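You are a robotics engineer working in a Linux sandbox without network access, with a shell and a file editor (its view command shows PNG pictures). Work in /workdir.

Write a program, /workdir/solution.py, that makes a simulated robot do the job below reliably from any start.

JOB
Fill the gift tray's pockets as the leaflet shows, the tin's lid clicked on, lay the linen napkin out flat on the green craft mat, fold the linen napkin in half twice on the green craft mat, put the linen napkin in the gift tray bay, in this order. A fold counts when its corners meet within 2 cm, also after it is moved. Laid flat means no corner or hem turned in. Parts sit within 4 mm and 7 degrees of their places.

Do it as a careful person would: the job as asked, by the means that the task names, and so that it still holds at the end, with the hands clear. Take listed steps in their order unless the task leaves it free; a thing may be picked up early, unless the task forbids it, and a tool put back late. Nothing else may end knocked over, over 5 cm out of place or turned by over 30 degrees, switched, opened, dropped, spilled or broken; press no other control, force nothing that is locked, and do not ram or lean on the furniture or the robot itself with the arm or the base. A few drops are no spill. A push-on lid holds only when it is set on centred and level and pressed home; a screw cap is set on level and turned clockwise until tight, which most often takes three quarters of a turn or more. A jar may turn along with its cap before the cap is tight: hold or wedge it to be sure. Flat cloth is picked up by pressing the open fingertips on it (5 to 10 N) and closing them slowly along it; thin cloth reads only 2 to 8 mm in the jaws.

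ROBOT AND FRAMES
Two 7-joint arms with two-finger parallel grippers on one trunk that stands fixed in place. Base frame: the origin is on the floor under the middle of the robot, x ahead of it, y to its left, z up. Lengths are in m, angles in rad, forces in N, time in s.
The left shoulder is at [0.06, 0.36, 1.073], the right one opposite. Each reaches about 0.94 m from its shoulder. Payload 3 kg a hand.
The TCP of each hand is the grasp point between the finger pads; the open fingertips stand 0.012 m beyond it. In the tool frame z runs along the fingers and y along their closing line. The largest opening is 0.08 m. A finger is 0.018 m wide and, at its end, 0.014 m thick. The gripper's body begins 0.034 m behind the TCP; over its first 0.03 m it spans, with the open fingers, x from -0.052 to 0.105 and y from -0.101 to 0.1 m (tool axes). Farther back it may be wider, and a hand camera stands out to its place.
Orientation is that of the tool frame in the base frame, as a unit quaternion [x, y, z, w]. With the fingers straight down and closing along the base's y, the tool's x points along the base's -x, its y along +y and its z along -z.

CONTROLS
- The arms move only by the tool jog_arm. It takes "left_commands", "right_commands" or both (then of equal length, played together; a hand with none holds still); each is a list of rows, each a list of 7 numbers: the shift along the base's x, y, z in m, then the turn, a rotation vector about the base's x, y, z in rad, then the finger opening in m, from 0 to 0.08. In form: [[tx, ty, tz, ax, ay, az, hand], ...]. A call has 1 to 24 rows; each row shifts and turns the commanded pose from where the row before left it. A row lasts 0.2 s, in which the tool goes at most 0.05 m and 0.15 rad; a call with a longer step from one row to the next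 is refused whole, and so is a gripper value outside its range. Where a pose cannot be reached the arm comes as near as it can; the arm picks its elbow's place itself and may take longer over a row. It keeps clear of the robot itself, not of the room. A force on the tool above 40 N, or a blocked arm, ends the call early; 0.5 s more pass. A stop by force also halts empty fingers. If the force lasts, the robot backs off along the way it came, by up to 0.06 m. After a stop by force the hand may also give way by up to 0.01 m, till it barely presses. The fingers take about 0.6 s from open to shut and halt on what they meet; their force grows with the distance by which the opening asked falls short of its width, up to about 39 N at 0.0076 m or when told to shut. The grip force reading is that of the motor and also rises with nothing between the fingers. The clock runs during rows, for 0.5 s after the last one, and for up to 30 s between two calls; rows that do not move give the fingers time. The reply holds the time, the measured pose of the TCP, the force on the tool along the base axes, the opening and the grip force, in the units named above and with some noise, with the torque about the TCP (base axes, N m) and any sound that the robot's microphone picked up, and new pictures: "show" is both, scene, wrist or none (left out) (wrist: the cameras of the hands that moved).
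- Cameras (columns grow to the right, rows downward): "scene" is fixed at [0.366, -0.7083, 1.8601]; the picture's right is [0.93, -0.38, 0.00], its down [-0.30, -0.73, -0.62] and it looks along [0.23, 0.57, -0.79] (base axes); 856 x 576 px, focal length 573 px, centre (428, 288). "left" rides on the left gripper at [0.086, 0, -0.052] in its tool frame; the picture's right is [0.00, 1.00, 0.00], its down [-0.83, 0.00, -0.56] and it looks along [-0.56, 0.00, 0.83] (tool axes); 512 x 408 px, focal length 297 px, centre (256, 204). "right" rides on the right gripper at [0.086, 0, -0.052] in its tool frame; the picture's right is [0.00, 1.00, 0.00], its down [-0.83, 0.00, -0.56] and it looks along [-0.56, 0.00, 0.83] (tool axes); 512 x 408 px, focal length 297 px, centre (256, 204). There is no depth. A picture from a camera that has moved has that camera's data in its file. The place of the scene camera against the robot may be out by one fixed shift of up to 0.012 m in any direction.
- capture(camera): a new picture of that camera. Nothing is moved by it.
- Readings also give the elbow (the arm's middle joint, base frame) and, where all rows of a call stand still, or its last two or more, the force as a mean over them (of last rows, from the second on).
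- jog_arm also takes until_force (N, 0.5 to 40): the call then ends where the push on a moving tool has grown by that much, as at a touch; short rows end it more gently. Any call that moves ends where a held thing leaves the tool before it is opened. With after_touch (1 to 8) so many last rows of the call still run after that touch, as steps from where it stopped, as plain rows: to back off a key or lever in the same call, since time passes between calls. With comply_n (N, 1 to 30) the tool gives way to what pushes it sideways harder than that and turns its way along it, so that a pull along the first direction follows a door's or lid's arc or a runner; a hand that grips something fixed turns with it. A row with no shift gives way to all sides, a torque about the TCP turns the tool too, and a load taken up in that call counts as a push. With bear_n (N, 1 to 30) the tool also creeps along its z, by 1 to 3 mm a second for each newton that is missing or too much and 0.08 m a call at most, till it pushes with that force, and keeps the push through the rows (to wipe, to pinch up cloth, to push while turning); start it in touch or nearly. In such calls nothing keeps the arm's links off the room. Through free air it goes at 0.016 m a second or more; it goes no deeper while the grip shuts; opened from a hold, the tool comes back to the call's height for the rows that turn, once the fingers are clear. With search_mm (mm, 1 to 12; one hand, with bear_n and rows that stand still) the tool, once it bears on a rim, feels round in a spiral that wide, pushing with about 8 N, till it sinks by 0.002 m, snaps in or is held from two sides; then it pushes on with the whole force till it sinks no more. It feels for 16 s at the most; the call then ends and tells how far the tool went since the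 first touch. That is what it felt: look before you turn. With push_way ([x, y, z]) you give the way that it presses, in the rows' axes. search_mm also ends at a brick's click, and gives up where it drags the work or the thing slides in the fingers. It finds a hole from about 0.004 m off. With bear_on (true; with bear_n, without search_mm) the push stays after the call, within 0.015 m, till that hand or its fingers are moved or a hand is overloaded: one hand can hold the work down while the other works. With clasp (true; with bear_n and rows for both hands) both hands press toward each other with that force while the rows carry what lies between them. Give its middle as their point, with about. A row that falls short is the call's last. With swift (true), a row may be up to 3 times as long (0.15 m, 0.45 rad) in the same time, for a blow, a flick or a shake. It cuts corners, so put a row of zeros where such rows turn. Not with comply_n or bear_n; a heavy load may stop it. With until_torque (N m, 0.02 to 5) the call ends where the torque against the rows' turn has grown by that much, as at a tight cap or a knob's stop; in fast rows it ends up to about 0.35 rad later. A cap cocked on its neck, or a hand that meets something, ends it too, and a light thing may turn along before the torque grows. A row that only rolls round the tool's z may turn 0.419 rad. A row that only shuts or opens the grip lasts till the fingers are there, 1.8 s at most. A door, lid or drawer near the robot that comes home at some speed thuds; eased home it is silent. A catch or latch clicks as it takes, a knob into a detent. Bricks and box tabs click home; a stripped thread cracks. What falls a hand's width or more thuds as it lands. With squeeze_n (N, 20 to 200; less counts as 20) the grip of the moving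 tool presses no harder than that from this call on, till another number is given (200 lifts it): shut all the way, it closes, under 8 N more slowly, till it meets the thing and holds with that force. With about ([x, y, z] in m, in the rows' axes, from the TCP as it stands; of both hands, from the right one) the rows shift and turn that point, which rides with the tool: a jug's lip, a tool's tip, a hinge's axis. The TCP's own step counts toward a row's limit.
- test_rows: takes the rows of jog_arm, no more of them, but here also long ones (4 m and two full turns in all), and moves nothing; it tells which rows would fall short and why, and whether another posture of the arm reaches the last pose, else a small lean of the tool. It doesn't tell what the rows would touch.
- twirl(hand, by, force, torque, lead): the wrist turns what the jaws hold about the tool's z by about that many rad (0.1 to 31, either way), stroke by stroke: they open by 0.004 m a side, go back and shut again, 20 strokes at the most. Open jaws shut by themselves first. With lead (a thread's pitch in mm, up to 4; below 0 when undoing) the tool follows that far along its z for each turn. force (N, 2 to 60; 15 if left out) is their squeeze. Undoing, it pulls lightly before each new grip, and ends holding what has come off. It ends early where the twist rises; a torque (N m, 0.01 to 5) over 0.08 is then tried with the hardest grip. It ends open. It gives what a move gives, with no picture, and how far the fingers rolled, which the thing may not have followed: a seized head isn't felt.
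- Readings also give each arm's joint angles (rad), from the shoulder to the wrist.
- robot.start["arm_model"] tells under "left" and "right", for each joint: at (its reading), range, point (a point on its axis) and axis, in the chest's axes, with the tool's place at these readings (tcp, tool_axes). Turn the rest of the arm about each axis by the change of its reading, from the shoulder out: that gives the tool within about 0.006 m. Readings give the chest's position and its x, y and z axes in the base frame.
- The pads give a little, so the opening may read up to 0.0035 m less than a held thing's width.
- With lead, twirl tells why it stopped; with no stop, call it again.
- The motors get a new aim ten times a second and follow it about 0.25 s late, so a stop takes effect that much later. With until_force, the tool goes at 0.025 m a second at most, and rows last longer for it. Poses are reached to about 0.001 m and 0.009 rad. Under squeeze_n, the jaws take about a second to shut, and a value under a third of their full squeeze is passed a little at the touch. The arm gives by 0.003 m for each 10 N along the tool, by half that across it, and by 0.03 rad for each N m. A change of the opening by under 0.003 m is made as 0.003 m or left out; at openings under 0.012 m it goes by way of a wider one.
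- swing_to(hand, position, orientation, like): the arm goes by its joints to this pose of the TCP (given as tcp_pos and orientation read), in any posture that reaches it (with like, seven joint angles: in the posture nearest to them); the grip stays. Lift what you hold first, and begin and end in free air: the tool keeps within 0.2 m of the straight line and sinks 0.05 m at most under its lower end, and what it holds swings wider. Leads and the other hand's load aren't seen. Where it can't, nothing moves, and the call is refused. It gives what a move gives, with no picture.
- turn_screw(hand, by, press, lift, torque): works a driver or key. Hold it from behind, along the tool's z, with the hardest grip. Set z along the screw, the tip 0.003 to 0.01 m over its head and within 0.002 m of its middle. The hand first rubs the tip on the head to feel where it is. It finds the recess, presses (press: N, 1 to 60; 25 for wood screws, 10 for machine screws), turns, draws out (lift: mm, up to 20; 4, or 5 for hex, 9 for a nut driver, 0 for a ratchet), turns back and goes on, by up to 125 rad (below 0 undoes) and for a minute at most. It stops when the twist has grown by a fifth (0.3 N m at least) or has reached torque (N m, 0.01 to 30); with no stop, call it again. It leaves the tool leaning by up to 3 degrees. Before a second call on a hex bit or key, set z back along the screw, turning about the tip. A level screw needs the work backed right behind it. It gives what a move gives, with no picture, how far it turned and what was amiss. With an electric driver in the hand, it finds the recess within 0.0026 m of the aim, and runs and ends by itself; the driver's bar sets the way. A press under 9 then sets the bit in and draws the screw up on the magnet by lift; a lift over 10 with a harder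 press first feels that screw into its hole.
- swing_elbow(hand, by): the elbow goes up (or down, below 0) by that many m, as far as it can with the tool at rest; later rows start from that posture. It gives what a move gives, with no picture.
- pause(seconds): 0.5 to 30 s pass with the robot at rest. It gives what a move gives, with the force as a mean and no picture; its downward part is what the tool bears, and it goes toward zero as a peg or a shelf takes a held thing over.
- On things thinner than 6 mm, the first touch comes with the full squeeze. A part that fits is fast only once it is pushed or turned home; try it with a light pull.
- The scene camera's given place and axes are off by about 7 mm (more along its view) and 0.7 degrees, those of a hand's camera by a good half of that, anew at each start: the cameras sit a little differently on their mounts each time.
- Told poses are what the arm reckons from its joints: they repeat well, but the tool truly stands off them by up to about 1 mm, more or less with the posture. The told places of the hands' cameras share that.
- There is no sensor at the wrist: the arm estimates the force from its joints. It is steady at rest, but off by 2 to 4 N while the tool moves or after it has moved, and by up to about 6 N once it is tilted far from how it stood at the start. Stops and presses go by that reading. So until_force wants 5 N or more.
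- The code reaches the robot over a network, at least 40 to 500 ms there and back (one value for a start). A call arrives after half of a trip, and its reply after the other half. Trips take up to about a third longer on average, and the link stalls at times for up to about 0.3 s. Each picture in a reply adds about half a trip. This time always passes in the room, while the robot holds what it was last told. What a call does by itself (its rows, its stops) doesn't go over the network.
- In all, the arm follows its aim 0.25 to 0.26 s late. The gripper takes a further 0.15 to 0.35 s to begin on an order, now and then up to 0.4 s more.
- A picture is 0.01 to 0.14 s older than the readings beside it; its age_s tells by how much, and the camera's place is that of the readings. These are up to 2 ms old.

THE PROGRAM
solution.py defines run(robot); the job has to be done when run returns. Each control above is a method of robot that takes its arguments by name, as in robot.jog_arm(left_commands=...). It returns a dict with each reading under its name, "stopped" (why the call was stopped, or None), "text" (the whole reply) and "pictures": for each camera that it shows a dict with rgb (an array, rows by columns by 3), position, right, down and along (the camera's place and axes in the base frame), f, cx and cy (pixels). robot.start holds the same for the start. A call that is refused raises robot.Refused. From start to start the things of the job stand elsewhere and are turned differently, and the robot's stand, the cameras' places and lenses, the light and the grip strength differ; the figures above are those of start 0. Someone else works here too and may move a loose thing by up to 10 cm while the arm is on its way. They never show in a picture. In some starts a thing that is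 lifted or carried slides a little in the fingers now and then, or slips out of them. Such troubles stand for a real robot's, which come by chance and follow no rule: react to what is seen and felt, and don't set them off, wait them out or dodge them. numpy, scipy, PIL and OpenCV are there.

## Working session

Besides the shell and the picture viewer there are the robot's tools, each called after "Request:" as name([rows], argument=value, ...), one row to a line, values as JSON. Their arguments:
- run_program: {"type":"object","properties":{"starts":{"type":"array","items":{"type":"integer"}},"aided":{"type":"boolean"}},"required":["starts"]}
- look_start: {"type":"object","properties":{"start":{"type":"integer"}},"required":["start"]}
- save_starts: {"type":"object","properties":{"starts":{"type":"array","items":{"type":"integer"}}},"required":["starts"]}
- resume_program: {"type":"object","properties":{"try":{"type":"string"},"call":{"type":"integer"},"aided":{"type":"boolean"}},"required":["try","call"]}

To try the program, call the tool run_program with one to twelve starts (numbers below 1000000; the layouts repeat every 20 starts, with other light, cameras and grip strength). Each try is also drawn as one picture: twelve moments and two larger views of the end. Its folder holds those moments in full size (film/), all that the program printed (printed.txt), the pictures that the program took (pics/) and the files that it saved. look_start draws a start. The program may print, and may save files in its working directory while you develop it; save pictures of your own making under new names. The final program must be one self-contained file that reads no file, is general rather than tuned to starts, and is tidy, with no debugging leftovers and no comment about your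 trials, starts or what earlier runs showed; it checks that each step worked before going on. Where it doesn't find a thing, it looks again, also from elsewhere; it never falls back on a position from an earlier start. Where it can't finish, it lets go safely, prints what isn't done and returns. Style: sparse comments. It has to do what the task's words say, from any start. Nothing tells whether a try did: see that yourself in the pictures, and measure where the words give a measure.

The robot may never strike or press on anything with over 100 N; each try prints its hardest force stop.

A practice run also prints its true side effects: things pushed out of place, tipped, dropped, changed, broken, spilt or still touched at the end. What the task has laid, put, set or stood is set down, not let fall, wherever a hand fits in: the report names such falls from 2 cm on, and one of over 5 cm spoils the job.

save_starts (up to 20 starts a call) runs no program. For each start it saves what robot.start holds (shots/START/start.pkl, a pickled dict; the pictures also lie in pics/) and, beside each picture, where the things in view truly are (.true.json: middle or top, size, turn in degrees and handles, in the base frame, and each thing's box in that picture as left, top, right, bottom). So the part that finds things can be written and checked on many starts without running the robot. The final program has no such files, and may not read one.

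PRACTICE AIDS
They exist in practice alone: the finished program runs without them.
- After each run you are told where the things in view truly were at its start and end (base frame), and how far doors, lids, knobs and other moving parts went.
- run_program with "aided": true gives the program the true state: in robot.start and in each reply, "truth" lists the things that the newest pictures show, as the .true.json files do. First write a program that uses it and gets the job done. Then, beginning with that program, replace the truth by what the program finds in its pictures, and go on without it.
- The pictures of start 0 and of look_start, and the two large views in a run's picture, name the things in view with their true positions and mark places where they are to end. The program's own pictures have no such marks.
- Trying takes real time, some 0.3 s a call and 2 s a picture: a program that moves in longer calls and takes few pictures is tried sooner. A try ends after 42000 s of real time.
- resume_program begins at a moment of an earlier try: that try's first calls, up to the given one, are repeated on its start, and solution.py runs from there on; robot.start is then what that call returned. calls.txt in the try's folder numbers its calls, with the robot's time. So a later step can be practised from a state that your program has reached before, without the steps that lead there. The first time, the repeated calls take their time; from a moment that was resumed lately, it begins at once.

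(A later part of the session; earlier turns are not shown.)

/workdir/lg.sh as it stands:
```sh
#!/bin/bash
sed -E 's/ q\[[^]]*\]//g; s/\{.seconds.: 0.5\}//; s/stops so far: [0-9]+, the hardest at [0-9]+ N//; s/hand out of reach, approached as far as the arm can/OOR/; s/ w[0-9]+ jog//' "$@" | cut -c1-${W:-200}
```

```bash
cd /workdir; cat src/tray.py; sed -n 100,195p src/see_tray.py
```

```text
# ---------------------------------------------------------------- filling the tray

CRUISE = 0.815
SEATS = {TIN: (None, RIM, FLOOR), CUP: (None, RIM, FLOOR), MATCHBOX: (None, RIM, FLOOR), VIAL: (None, RIM, FLOOR),
         LID: (TIN, FLOOR + 0.04, FLOOR + 0.031), CANDLE: (CUP, FLOOR + 0.034, FLOOR + 0.005)}


def clearance(points, pos, rot, opening):
    """How far the tops of standing things are from the gripper's fingers and body."""
    x, y, z = rot.inv().apply(points - pos).T
    y = np.abs(y)
    boxes = [(np.abs(x) - 0.011, y - opening / 2 - 0.014 - 0.3 * np.clip(0.005 - z, 0, 0.04), z - TIPS),
             (np.abs(x) - 0.036, y - 0.101, z + 0.034), (np.abs(x - 0.0265) - 0.0785, y - 0.05, z + 0.034)]
    return min((norm(np.maximum(b, 0), axis=0) + np.minimum(np.max(b, axis=0), 0)).min() for b in map(np.array, boxes))


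class Packer:
    """The right hand's work on the tray."""

    def __init__(self, rig):
        self.rig, self.rim, self.wood = rig, None, None
        self.loose, self.seated, self.clutter, self.source = {}, {}, np.zeros((0, 3)), None

    @property
    def tray(self):
        return Frame(self.rim[:2], self.rim[5], TRAY)

    # ------------------------------------------------------------ looking

    def view_at(self, hand, pos, yaw, lean=None):
        rig = self.rig
        while lean is not None and not 0.24 < stretch(hand, pos, upright(yaw, lean)) < 0.68:
            pos = pos + at(heading(radial(hand, pos)), 0) * (0.01 if stretch(hand, pos, upright(yaw, lean)) < 0.4 else -0.01)
        rig.travel(*rig.route(hand, pos, yaw, lean))
        return rig.look(hand)

    def view_down(self, hand, xy, height):
        lean = np.radians(-25)
        return self.view_at(hand, viewpoint(at(xy, BENCH + height), 0.0, lean), 0.0, lean)

    def find_tray(self):
        before = [] if self.rim is None else [(self.rim[:2], 0.45)]
        for xy, height in before + [((0.48, -0.18), 0.54), ((0.5, 0.05), 0.54), ((0.5, -0.42), 0.54), ((0.6, -0.1), 0.45)]:
            view = self.view_down("right", xy, height)
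            rim = locate_tray(view)
            if rim is not None:
                self.rim = rim
                return view
        raise Trouble("the tray was not found")

    def calibrate(self, hand, views, slack):
        """Finds how the camera really sits on the hand, from views of the tray from several sides."""
        x, share = fit(POCKETS, views, self.rim, slack, (12, 8, 5, 3, 2, 2), np.zeros(6))
        log("calibrated", hand, x, share)  #DBG
        if share < 0.7:
            raise Trouble(f"the {hand} camera's views of the tray do not agree")
        self.rig.mount[hand] = x[6:]
        return x[:6]

    def prepare(self):
        rig = self.rig
        rig.go("left", [0.45, 0.5, 1.05])
        views = [self.find_tray()]
        for x, turn in ((0.08, 1.4), (0.03, 0.0), (0.0, -1.1)):
            xy = self.tray.world([x, ROW])
            views.append(self.view_at("right", at(xy, 0.9), radial("right", xy) + turn))
        overviews = self.overviews()
        self.rim = self.calibrate("right", views + overviews, LEVEL)
        self.take_stock(overviews)
        rig.travel(*rig.route("right", at(self.tray.world([0.03, -0.4]), 0.95), 0.0))
        xy = self.tray.world([0.05, 0.03])
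        self.calibrate("left", [self.view_at("left", at(xy, 0.92), radial("left", xy) + turn) for turn in (0.8, -0.9)]
                       + [self.view_down("left", self.tray.world([0, 0.1]), 0.42)], np.zeros(6))
        rig.travel(*rig.route("left", at(self.tray.world([0.1, 0.55]), 1.1), 0.0))

    def overviews(self):
        return [self.view_down("right", self.tray.world(xy), 0.36) for xy in ([0.09, -0.17], [0.0, -0.3])]

    def take_stock(self, views):
        """Notes where the loose parts stand and what else could be in the hand's way."""
        tray, view = self.tray, views[0]
        chart = Chart(tray.world([0.03, -0.26]), 0.09, 0.004)
        self.wood = np.median(tints(chart.draw(view, view.light, BENCH)).reshape(-1, 3), 0)
        self.loose = {}
        for part in sorted(set(PARTS) - set(self.seated), key=(LID, TIN, CANDLE, MATCHBOX, CUP, VIAL).index):
            pose = part.locate(views, self.wood, Frame(tray.world([0.04, -0.2]), tray.yaw, (0.22, 0.24)), self.others(part).values())
            dbg_part("stock", part, pose)  #DBG
            if pose is not None:
                self.loose[part] = pose
        chart, points = Chart(tray.world([0.08, -0.25]), 0.36, 0.01), []
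        for view in views:
            tint = tints(chart.draw(view, view.light, BENCH + 0.03)) - self.wood
            red_or_blue = (tint[..., 0] > 0.36) | ((tint[..., 0] < -0.3) & (tint[..., 1] < -0.38))
            xy = chart.xy[ndimage.binary_opening(red_or_blue & (chart.draw(view, view.clear, BENCH + 0.03) > 0.99))]
            points += [at(p, BENCH + 0.06) for p in xy if not tray.holds(p) and all(norm(p - o[:2]) > 0.05 for o in self.loose.values())]
        strip = np.array([[at(tray.world([x, y]), BENCH) for y in np.arange(-0.3, -0.09, 0.01)] for x in np.arange(0.15, 0.36, 0.005)])
        bench = views[0].sample(wooden(views[0], self.wood), views[0].project(strip)).mean(1)
        edge = strip[np.flatnonzero(np.r_[1, bench] > 0.4).max().clip(0, len(strip) - 1), 0]
        log("leaflet", edge, "clutter", len(points))  #DBG
        points += [edge + at(np.array([0.5 * z, y]) @ tray.axes, z) for y in np.arange(-0.12, 0.32, 0.02) for z in np.arange(0.02, 0.2, 0.02)]
        self.clutter = np.array(points)

    def others(self, part):
        return {p: pose for p, pose in (self.loose | self.seated).items() if p is not part}

    def check_tray(self, view):
        contours = [c for c, part in zip(POCKETS, (None, MATCHBOX, VIAL, TIN, CUP)) if part not in self.seated]
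        rim, share = fit(contours, [view], self.rim, [0.002, 0.002, 0, 0, 0, 0.01], (6, 4, 2))
        log("tray", (rim[:6] - self.rim)[[0, 1, 5]] * 1000, round(share, 2))  #DBG
        if share < 0.18:
            raise Trouble("the tray has moved")

    def refind_tray(self):
        """Follows the tray, and what sits in it, if it has been moved."""
        rim, before = self.rim, self.tray
        self.find_tray()
        log("refound", (self.rim - rim)[[0, 1, 5]] * 1000)  #DBG
        if norm(self.rim[:2] - rim[:2]) < 0.003 and abs(wrap(self.rim[5] - rim[5])) < 0.025:
            self.rim = rim
        for pose in self.seated.values():
            pose[:2] = self.tray.world(before.local(pose))

    # ------------------------------------------------------------ moves

    def move(self, *stations, **options):
        stopped = self.rig.travel(*stations, **options)
        if stopped:
            raise Trouble(f"a move ended early: {stopped}")

    def strain(self, pos, yaw, lean, opening, obstacles):
        """How unsuitable a pose of the hand is."""
        rot = upright(yaw, lean)
        reach = [stretch("right", at(pos, z), rot) for z in (pos[2], 0.86)]
        if wrist_room("right", pos, yaw) < 0.25 or min(reach) < 0.188 or max(reach) > 0.692:
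            return 1e4
        return ((max(0.018 - clearance(obstacles, pos, rot, opening), 0) / 0.005) ** 2 + (max(0.25 - min(reach), 0) / 0.03) ** 2
                + ((yaw - radial("right", pos)) / 1.6) ** 2 + (lean / 0.25) ** 2)

    def plan(self, part, pose, goal):
        """The hand's height over the part's foot, its lean, its yaws at both places and the width that it grips."""
        obstacles = np.vstack([self.clutter] + [placed(o, p.outline(p.height)) for p, o in self.others(part).items()])
        rim = [at(self.tray.world(TRAY * s), RIM) for t in np.linspace(-1, 1, 25) for s in ((t, -1), (1, t), (-1, t))]
        yaws = np.radians(np.arange(-180, 271, 15 if part.round else 90))
        options = []
        for lean in np.radians([0, -10, 10, -20, 20, -28]):
            above = part.clear + TIPS * np.cos(lean) + 0.009 * abs(np.sin(lean))
            for side in (0,) if part.round else (0, 1):
                width, chosen = 2 * part.half[1 - side], []
                for place, gap, near in ((pose, 0.02, np.vstack([obstacles, rim])), (goal, 0.008, obstacles)):
                    turns = yaws if part.round else yaws[side::2] + wrap(place[5], np.pi)
                    chosen.append(min((self.strain(place[:3] + UP * above, yaw, lean, width + gap, near), yaw) for yaw in turns))
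                options.append((chosen[0][0] + chosen[1][0] + side, above, lean, chosen[0][1], chosen[1][1], width))
        log("plan", part.name, np.array(min(options)))  #DBG
        if min(options)[0] >= 1e4:
            raise Trouble(f"the {part.name} is out of reach")
        return min(options)[1:]

    def carry(self, pos, yaw, lean, grip=None):
        """Goes over the standing things, swinging wide of the shoulder."""
        rig = self.rig
        start, yaw0 = rig.pos("right"), rig.yaw("right")
        tilt = (upright(yaw0, lean).inv() * rig.rot("right")).as_rotvec()
        stations = []
        for t in np.arange(1, 7) / 6:
            place, turn = start + t * (pos - start), yaw0 + t * (yaw - yaw0)
            rot = upright(turn, lean) * Rot.from_rotvec(tilt * (1 - t))
            while t < 1 and stretch("right", place, rot) < 0.22:
                place = place + at(heading(radial("right", place)), 0) * 0.01
            stations.append({"right": (place, rot, grip)})
        self.move(*stations, pace=0.035)

    def in_hand(self, part, view, near):
        """The part's pose in the hand's own axes, as the view shows it."""
        pos, rot = self.rig.pos("right"), self.rig.rot("right")
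        pose, share = part.fit([view], pose_of(pos + rot.apply(near[0]), rot * near[1]), LOOSE, (16, 10, 5, 3, 3))
        log("in hand", part.name, share, np.degrees(pose[3:6]))  #DBG
        dbg_part("hand", part, pose)  #DBG
        if share < 0.45:
            raise Trouble(f"the {part.name} is not between the fingers")
        return self.to_hand(pose)

    def to_hand(self, pose):
        back = self.rig.rot("right").inv()
        return back.apply(pose[:3] - self.rig.pos("right")), back * attitude(pose)

    def goal(self, part):
        base, _, floor = SEATS[part]
        xy = self.tray.world(part.pocket) if base is None else self.seated[base][:2]
        return np.r_[xy, floor, 0, 0, self.rim[5] + SQUARE]

    def take(self, part):
        rig, known = self.rig, self.loose[part]
        above, lean, yaw, yaw_there, width = self.plan(part, known, self.goal(part))
        self.carry(at(known, max(CRUISE + 0.03, BENCH + above + 0.07)), yaw, lean, min(width + 0.022, OPEN))
        pose, share = part.fit([rig.look("right")], known, LEVEL, (14, 8, 4, 2))
        log("refind", part.name, share)  #DBG
        dbg_part("near", part, pose)  #DBG
        if share < 0.6:
            raise Trouble(f"the {part.name} has moved")
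        rot = upright(yaw + pose[5] - known[5], lean)
        self.move({"right": (at(pose, BENCH + part.height + 0.025), rot)})
        self.move({"right": (at(pose, BENCH + above),)}, until_force=9)
        if abs(self.in_hand(part, rig.look("right"), self.to_hand(pose))[0][1]) > 0.005:
            raise Trouble(f"the {part.name} has moved")
        self.move({"right": (None, None, 0.0)}, squeeze_n=part.squeeze)
        self.source = rig.pos("right"), rig.yaw("right"), lean
        if abs(rig.width("right") - width) > 0.005:
            raise Trouble(f"the {part.name} was not gripped")
        foot, turn = self.to_hand(pose)
        held = foot * [1, 0, 1], turn
        shown = self.in_hand(part, rig.look("right"), held)
        self.move({"right": (at(pose, CRUISE + above),)}, pace=0.025)
        self.carry(at(self.goal(part), CRUISE + above), yaw_there, lean)
        return held, shown

    def slid(self, part, view, held, shown):
        """The hold as it is now: the one that was taken, changed by what the view shows to have changed."""
        now = self.in_hand(part, view, shown)
        middle = UP * part.height / 2
        shift, turn = now[0] + now[1].apply(middle) - shown[0] - shown[1].apply(middle), now[1] * shown[1].inv()
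        log("slid", shift * 1000, np.degrees(turn.as_rotvec()))  #DBG
        shift = shift if norm(shift) > 0.003 else np.zeros(3)
        turned = turn * held[1] if turn.magnitude() > 0.08 else held[1]
        return held[0] + held[1].apply(middle) + shift - turned.apply(middle), turned

    def aim(self, part, held, z):
        """The hand's pose that has the held part upright over its place, with its foot at z."""
        rot, goal = self.rig.rot("right"), self.goal(part)
        pose = pose_of(np.zeros(3), rot * held[1])
        rot = Rot.from_rotvec([0, 0, 0 if part.round else wrap(goal[5] - pose[5], np.pi)]) * Rot.from_rotvec(at(-pose[3:5], 0)) * rot
        return at(goal, z) - rot.apply(held[0]), rot

    def sink(self, part, taken, shown):
        """Lowers the part into its place; where it lands on the edge, it tries beside that."""
        rig, (_, mouth, floor) = self.rig, SEATS[part]
        view = rig.look("right")
        self.check_tray(view)
        self.move({"right": self.aim(part, self.slid(part, view, taken, shown), mouth + 0.008)}, pace=0.02)
        for aside in (0, 0.003, -0.003, 0, 0.006, -0.006):
            held = self.slid(part, rig.look("right"), taken, shown)
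            pos, rot = self.aim(part, held, mouth + 0.003)
            self.move({"right": (pos + at(heading(rig.yaw("right")) * aside, 0), rot)}, pace=0.02)
            rig.travel({"right": (rig.aim["right"][0] - UP * (mouth - floor + 0.009),)}, pace=0.004, until_force=12)
            foot = rig.pos("right") + rig.rot("right").apply(held[0])
            log("landed", aside, (foot - self.goal(part)[:3]) * 1000)  #DBG
            if foot[2] < floor + 0.008:
                return
            print("~" + part.name, end=" ")  #DBG
            self.move({"right": (rig.pos("right") + UP * (mouth + 0.008 - foot[2]),)}, pace=0.01)
        raise Trouble(f"the {part.name} does not go into its place")

    def let_go(self):
        rig = self.rig
        rig.go("right", grip=max(rig.width("right") + 0.012, 0.03))
        rig.travel({"right": (at(rig.pos("right"), 0.88),)}, pace=0.025)
        self.source = None

    def put(self, part, taken, shown):
        rig = self.rig
        self.sink(part, taken, shown)
        if part is LID:
            rig.travel({"right": (rig.pos("right") - UP * 0.02,)}, pace=0.002, until_force=25)
        self.let_go()
        pose, share = part.fit([rig.look("right")], self.goal(part), [0.003, 0.003, 0, 0, 0, 0.1])
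        log("seated", part.name, round(share, 2), (pose - self.goal(part))[[0, 1, 5]] * 1000)  #DBG
        dbg_part("seated", part, pose)  #DBG
        if share < 0.25:
            raise Trouble(f"the {part.name} is not in its place")
        self.seated[part] = pose
        del self.loose[part]

    def click_lid(self):
        """Presses the lid with the shut fingertips till it is heard or felt to be home."""
        rig, pose = self.rig, self.seated[TIN]
        for force, aside in ((32, 0), (39, 0), (36, 0.014), (36, -0.014)):
            xy = pose[:2] + aside * heading(rig.yaw("right"))
            rig.travel({"right": (at(xy, 0.83), upright(rig.yaw("right")), 0.0)}, {"right": (at(xy, 0.817),)})
            rig.travel({"right": (at(xy, 0.785),)}, pace=0.002, until_force=force)
            height = rig.pos("right")[2] - TIPS - SEATS[LID][2] - LID.height
            log("pressed", height, rig.heard)  #DBG
            rig.travel({"right": (at(xy, 0.86),)})
            if "snap" in rig.heard or (force > 32 and not aside and abs(height) < 0.001):
                return
        raise Trouble("the lid does not click on")

    def set_back(self):
        """Returns what the fingers still hold to where it was taken."""
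        rig = self.rig
        if self.source is not None and rig.width("right") > 0.005:
            pos, yaw, lean = self.source
            if norm(rig.pos("right") - pos) > 0.004:
                rig.go("right", at(rig.pos("right"), pos[2] - BENCH + CRUISE))
                self.carry(pos + UP * (CRUISE - BENCH), yaw, lean)
                rig.go("right", pos + UP * 0.02)
                rig.travel({"right": (pos - UP * 0.002,)}, pace=0.005, until_force=9)
        self.let_go()
        rig.go("right", grip=OPEN)

    def fill(self):
        for part in PARTS:
            for _ in range(6):
                tag(part.name)  #DBG
                try:
                    if part not in self.loose:
                        raise Trouble(f"the {part.name} was not found")
                    self.put(part, *self.take(part))
                    break
                except Trouble as trouble:
                    log("TROUBLE", trouble); print("!", part.name, str(trouble)[-70:-45] if "early" in str(trouble) else str(trouble)[-14:], end="; ")  #DBG
                    self.rig.look("right")  #DBG
                    self.set_back()
                    self.refind_tray()
                    self.take_stock(self.overviews())
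            else:
                raise Trouble(f"the {part.name} could not be put in its place")
            if part is LID:
                self.click_lid()
    allowed = max(1.0, 0.0006 * views[0].f / norm(views[0].pos - x[:3]))
    return x, float(np.sum(np.abs(misses(x)) < allowed) / expected)


def tints(light):
    return np.stack([light[..., 0] - light[..., 1], light[..., 1] - light[..., 2], light.mean(-1)], -1)


def wooden(view, wood):
    return np.float32(np.all(np.abs(tints(view.light) - wood) < [0.1, 0.11, 0.8], axis=-1))


class Part:
    """Size and looks of a part; heights count from its foot, tints from the bench's wood."""

    def __init__(self, name, half, height, contours, patch, tint, spread, pocket, clear, squeeze=200):
        self.name, self.half, self.height, self.contours = name, np.broadcast_to(half, 2), height, contours
        self.patch, self.tint, self.spread = patch, np.array(tint), np.array(spread)
        self.pocket, self.clear, self.squeeze = np.array([pocket, ROW]), clear, squeeze
        self.round = np.ndim(half) == 0

    def outline(self, z):
        return ring(self.half[0], z)[::3] if self.round else np.vstack([oblong(self.half * [k, 1], z) for k in (1, 0.35)])

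    def fit(self, views, pose, slack=LEVEL, spans=(8, 5, 3, 2)):
        x, share = fit(self.contours, views, pose, np.r_[slack[:5], slack[5] * (not self.round)], spans)
        return x[:6], share

    def likeness(self, view, wood):
        return np.float32(np.exp(-np.sum(((tints(view.light) - wood - self.tint) / self.spread) ** 2, -1))) * view.clear

    def candidates(self, view, wood, zone):
        """The places in the zone where the picture shows most of this part's patch of colour."""
        inner, outer, z = self.patch
        chart = Chart(zone.centre, np.abs(zone.axes).T @ zone.half + 0.05, 0.002)
        radii = chart.step * np.hypot(*np.mgrid[-22:23, -22:23])
        patch, round_it = (inner <= radii) & (radii <= outer), np.abs(radii - max(outer, self.half[0]) - 0.008) < 0.004
        like = chart.draw(view, self.likeness(view, wood), BENCH + z)
        like = like if self.round else ndimage.grey_closing(like, 8)
        score = cv2.filter2D(like, -1, patch / patch.sum() - 0.5 * round_it / round_it.sum())
        score -= 0.4 * cv2.dilate(cv2.blur(like, (4, 4)), np.uint8(round_it))
        score *= cv2.filter2D(chart.draw(view, wooden(view, wood), BENCH + z), -1, round_it / round_it.sum())
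        peaks = (score == ndimage.maximum_filter(score, 13)) & (score > 0.03) & zone.holds(chart.xy)
        return sorted(zip(score[peaks], map(tuple, chart.xy[peaks])), reverse=True)[:5]

    def locate(self, views, wood, zone, taken=()):
        """The pose of the part upright on the bench, or None."""
        best, found = 0.0, None
        for view in views:
            for score, xy in self.candidates(view, wood, zone):
                for yaw in [0.0] if self.round else np.arange(6) * np.pi / 6:
                    pose, share = self.fit([view], [*xy, BENCH, 0, 0, yaw])
                    if share > 0.6 and all(norm(pose[:2] - other[:2]) > 0.02 for other in taken):
                        if len(views) > 1:
                            pose, share = self.fit(views, pose, LEVEL, (3, 2))
                        if share > 0.6 and share + 0.3 * score > best:
                            best, found = share + 0.3 * score, pose
        return found


TIN = Part("tin", 0.026, 0.04, [Contour(TEAL, ring(0.0234, 0.04))],
           (0, 0.022, 0.039), (-0.68, -0.32, -0.25), (0.25, 0.15, 0.7), 0.012, 0.019)
CUP = Part("cup", 0.0265, 0.034, [Contour((0, 0, 1), ring(0.0266, 0.0337)), Contour(DARK, ring(0.0222, 0.033))],
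           (0.022, 0.026, 0.034), (-0.12, -0.2, 0.3), (0.14, 0.14, 0.35), 0.0798, 0.0185)
LID = Part("lid", 0.0285, 0.012, [Contour(TEAL, ring(0.0281, 0), ring(0.0282, 0.0116))],
           (0, 0.027, 0.01), (-0.95, -0.3, -0.27), (0.25, 0.15, 0.7), 0.012, 0.002)
CANDLE = Part("candle", 0.022, 0.05, [Contour(PURPLE, ring(0.0193, 0), ring(0.0221, 0.0457))],
              (0, 0.02, 0.04), (0.12, -0.77, 0), (0.25, 0.3, 0.9), 0.0798, 0.032)
MATCHBOX = Part("matchbox", (0.0265, 0.0075), 0.036, [Contour(RED, oblong((0.0263, 0.0073), 0), oblong((0.0263, 0.0073), 0.0356))],
                (0, 0.02, 0.022), (0.95, -0.12, -0.6), (0.5, 0.25, 0.9), -0.0906, 0.02, 20)
VIAL = Part("vial", 0.0135, 0.062, [Contour((-1, 0, 0), ring(0.0084, 0.047), ring(0.0085, 0.0615), count=36),
                                    Contour((0, -0.5, -0.5), ring(0.013, 0.034), ring(0.0128, 0.04), count=24)],
            (0, 0.008, 0.06), (-0.12, -0.26, -0.95), (0.22, 0.17, 0.45), -0.0477, 0.022)
PARTS = TIN, CUP, LID, CANDLE, MATCHBOX, VIAL
POCKETS = [Contour(DARK, oblong((0.1063, 0.1086), 0, BAY), count=96),
           Contour(DARK, oblong((0.0104, 0.0292), 0, MATCHBOX.pocket), bevel=0.002, count=32),
           Contour(DARK, ring(0.0163, 0, VIAL.pocket), bevel=0.002, count=24),
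           Contour(DARK, ring(0.0287, 0, TIN.pocket), bevel=0.002, count=36),
           Contour(DARK, ring(0.0292, 0, CUP.pocket), bevel=0.002, count=36)]


def locate_tray(view):
    """The pose of the tray's rim, or None."""
    chart = Chart(view.on_plane(view.centre, RIM), 0.5, 0.004)
    seen = chart.draw(view, view.clear, RIM)
    brown = chart.draw(view, np.clip(tints(view.light)[..., 0], 0.15, 0.42) - 0.28, RIM) * seen
    patch, guesses = Chart((0, 0), 0.22, chart.step), []
    for yaw in np.radians(np.arange(-90, 90, 5)):
        box = Frame((0, 0), yaw, TRAY)
        inside, round_it = box.holds(patch.xy), box.holds(patch.xy, -0.02) & ~box.holds(patch.xy)
        score = cv2.filter2D(brown, -1, inside / inside.sum() - round_it / round_it.sum(), borderType=cv2.BORDER_CONSTANT)
        guesses.append((score.max(), *chart.xy.reshape(-1, 2)[score.argmax()], yaw))
    fits = [fit(POCKETS, [view], [x, y, RIM, 0, 0, yaw + turn], LEVEL, (10, 7, 5, 3, 2))
            for _, x, y, yaw in sorted(guesses)[-3:] for turn in (0, np.pi)]
    pose, share = max(fits, key=lambda f: f[1])
    return pose[:6] if share > 0.6 else None
```

```bash
cd /workdir; grep -E "^(8[5-9]|9[0-9]|1[01][0-9]) " runs/035_start6/log.txt | ./lg.sh | sed -E 's/F\[[^]]*\] //g' | cut -c1-170; grep -E "^(10[4-9]|11[0-9]|12[0-9]|13[0-9]) pic" runs/035_start8/log.txt
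```

```text
85 t156.3  R [0.4022, -0.4533, 1.0217] g0.0398 0.0N
86 t161.7  L [0.5164, 0.2657, 1.1059] g0.0798 0.1N
87 pic left [[0.677, 0.085, 0.743], [0.341, 0.089, 0.745], [0.336, 0.419, 0.75], [0.666, 0.418, 0.746]] 0.98 0.756
88 t165.2  R [0.5106, 0.0965, 0.7959] g0.0598 0.1N
89 t167.9  L [0.5004, 0.4087, 0.7954] g0.0598 0.1N
90 t168.8  L [0.5002, 0.4091, 0.772] g0.0598 0.1N R [0.5118, 0.0971, 0.7721] g0.0598 0.0N
91 t172.8 {'squeeze_n': 200} L [0.5028, 0.4055, 0.7555] g0.0021 27.2N R [0.5107, 0.0999, 0.756] g0.0021 15.3N
92 pic right [[0.652, 0.08, 0.743], [0.371, 0.084, 0.745], [0.359, 0.422, 0.743], [0.649, 0.417, 0.746]] 0.87 0.77
93 pic left [[0.652, 0.08, 0.743], [0.371, 0.084, 0.745], [0.359, 0.422, 0.743], [0.649, 0.417, 0.746]] 0.87 0.77
94 t174.5  L [0.503, 0.4049, 0.7803] g0.0021 27.0N R [0.5105, 0.0998, 0.7802] g0.0021 14.9N
95 t177.4  L [0.638, 0.4042, 0.921] g0.0021 26.9N R [0.6368, 0.0987, 0.9209] g0.0021 15.1N
96 pic left [[0.637, 0.083, 0.757], [0.628, 0.092, 0.758], [0.638, 0.424, 0.758], [0.646, 0.417, 0.758]] 0.11 0.925
97 t180.5  L [0.4497, 0.4046, 0.7612] g0.0021 26.8N R [0.4504, 0.0994, 0.7612] g0.0021 15.7N
98 pic left [[0.6, 0.083, 0.743], [0.596, 0.091, 0.743], [0.595, 0.429, 0.743], [0.601, 0.418, 0.748]] 0.49 0.765
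99 t182.1  L [0.4378, 0.404, 0.7626] g0.0301 0.1N R [0.4385, 0.0993, 0.7635] g0.0301 0.1N
100 t184.5  L [0.3984, 0.4044, 0.8628] g0.0301 0.1N R [0.3981, 0.0999, 0.8629] g0.0301 0.1N
101 t187.8  R [0.4003, -0.4504, 1.0208] g0.0301 0.0N
102 t190.4  L [0.511, 0.2509, 1.0444] g0.08 0.1N
103 pic left [[0.6, 0.083, 0.743], [0.596, 0.091, 0.743], [0.594, 0.43, 0.743], [0.601, 0.418, 0.748]] 0.5 0.758
104 t192.2  L [0.5217, 0.2555, 0.8048] g0.075 0.1N
105 t193.3  L [0.5212, 0.2551, 0.77] g0.075 0.1N
106 t197.3 {'squeeze_n': 200} L [0.522, 0.2557, 0.7558] g0.0025 24.2N
107 pic left [[0.605, 0.12, 0.745], [0.596, 0.112, 0.743], [0.594, 0.407, 0.743], [0.599, 0.389, 0.747]] 0.41 0.777
108 t198.7  L [0.5215, 0.2563, 0.7808] g0.0025 23.8N
109 t201.5  L [0.5302, 0.1551, 0.9144] g0.0025 24.7N
110 pic left [[0.611, 0.137, 0.765], [0.6, 0.153, 0.746], [0.604, 0.157, 0.746], [0.605, 0.162, 0.766]] 0.07 0.934
111 t204.5  L [0.5301, 0.334, 0.7645] g0.0025 24.3N
112 pic left [[0.616, 0.2, 0.743], [0.596, 0.18, 0.743], [0.6, 0.184, 0.743], [0.61, 0.217, 0.743]] 0.25 0.784
113 t206.1  L [0.5297, 0.3467, 0.7664] g0.0297 0.0N
114 t207.9  L [0.5297, 0.3857, 0.8659] g0.0297 0.0N
115 t209.6  L [0.55, 0.284, 0.9438] g0.08 0.0N
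116 pic left [[0.617, 0.201, 0.743], [0.596, 0.181, 0.743], [0.6, 0.185, 0.743], [0.61, 0.218, 0.743]] 0.27 0.769
117 t212.0  L [0.5304, 0.3612, 0.8071] g0.0368 0.1N
118 t213.0  L [0.5302, 0.361, 0.7726] g0.0368 0.0N
119 t215.9 {'squeeze_n': 200} L [0.5312, 0.3466, 0.757] g0.0018 26.7N
104 pic left [[0.764, 0.08, 0.743], [0.427, 0.08, 0.743], [0.415, 0.408, 0.743], [0.744, 0.409, 0.746]] 0.95 0.748
109 pic right [[0.734, 0.07, 0.743], [0.463, 0.074, 0.743], [0.441, 0.406, 0.743], [0.727, 0.406, 0.746]] 0.83 0.772
110 pic left [[0.734, 0.07, 0.743], [0.463, 0.074, 0.743], [0.441, 0.406, 0.743], [0.727, 0.406, 0.746]] 0.83 0.772
113 pic left [[0.692, 0.072, 0.776], [0.668, 0.135, 0.774], [0.686, 0.407, 0.757], [0.698, 0.406, 0.757]] 0.11 0.928
115 pic left [[0.635, 0.07, 0.743], [0.561, 0.142, 0.743], [0.65, 0.403, 0.743], [0.656, 0.405, 0.747]] 0.46 0.774
120 pic left [[0.632, 0.071, 0.743], [0.561, 0.142, 0.743], [0.648, 0.403, 0.743], [0.655, 0.406, 0.747]] 0.5 0.764
125 pic left [[0.776, 0.256, 0.743], [0.718, 0.177, 0.744], [0.451, 0.264, 0.743], [0.448, 0.27, 0.747]] 0.5 0.761
130 pic right [[0.755, 0.261, 0.743], [0.709, 0.172, 0.744], [0.45, 0.248, 0.743], [0.463, 0.27, 0.746]] 0.46 0.766
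131 pic left [[0.755, 0.261, 0.743], [0.709, 0.172, 0.744], [0.45, 0.248, 0.743], [0.463, 0.27, 0.746]] 0.46 0.766
134 pic left [[0.711, 0.272, 0.761], [0.703, 0.113, 0.744], [0.614, 0.127, 0.743], [0.682, 0.26, 0.762]] 0.13 0.929
136 pic left [[0.65, 0.278, 0.743], [0.647, 0.099, 0.743], [0.596, 0.129, 0.743], [0.645, 0.265, 0.743]] 0.3 0.795
```

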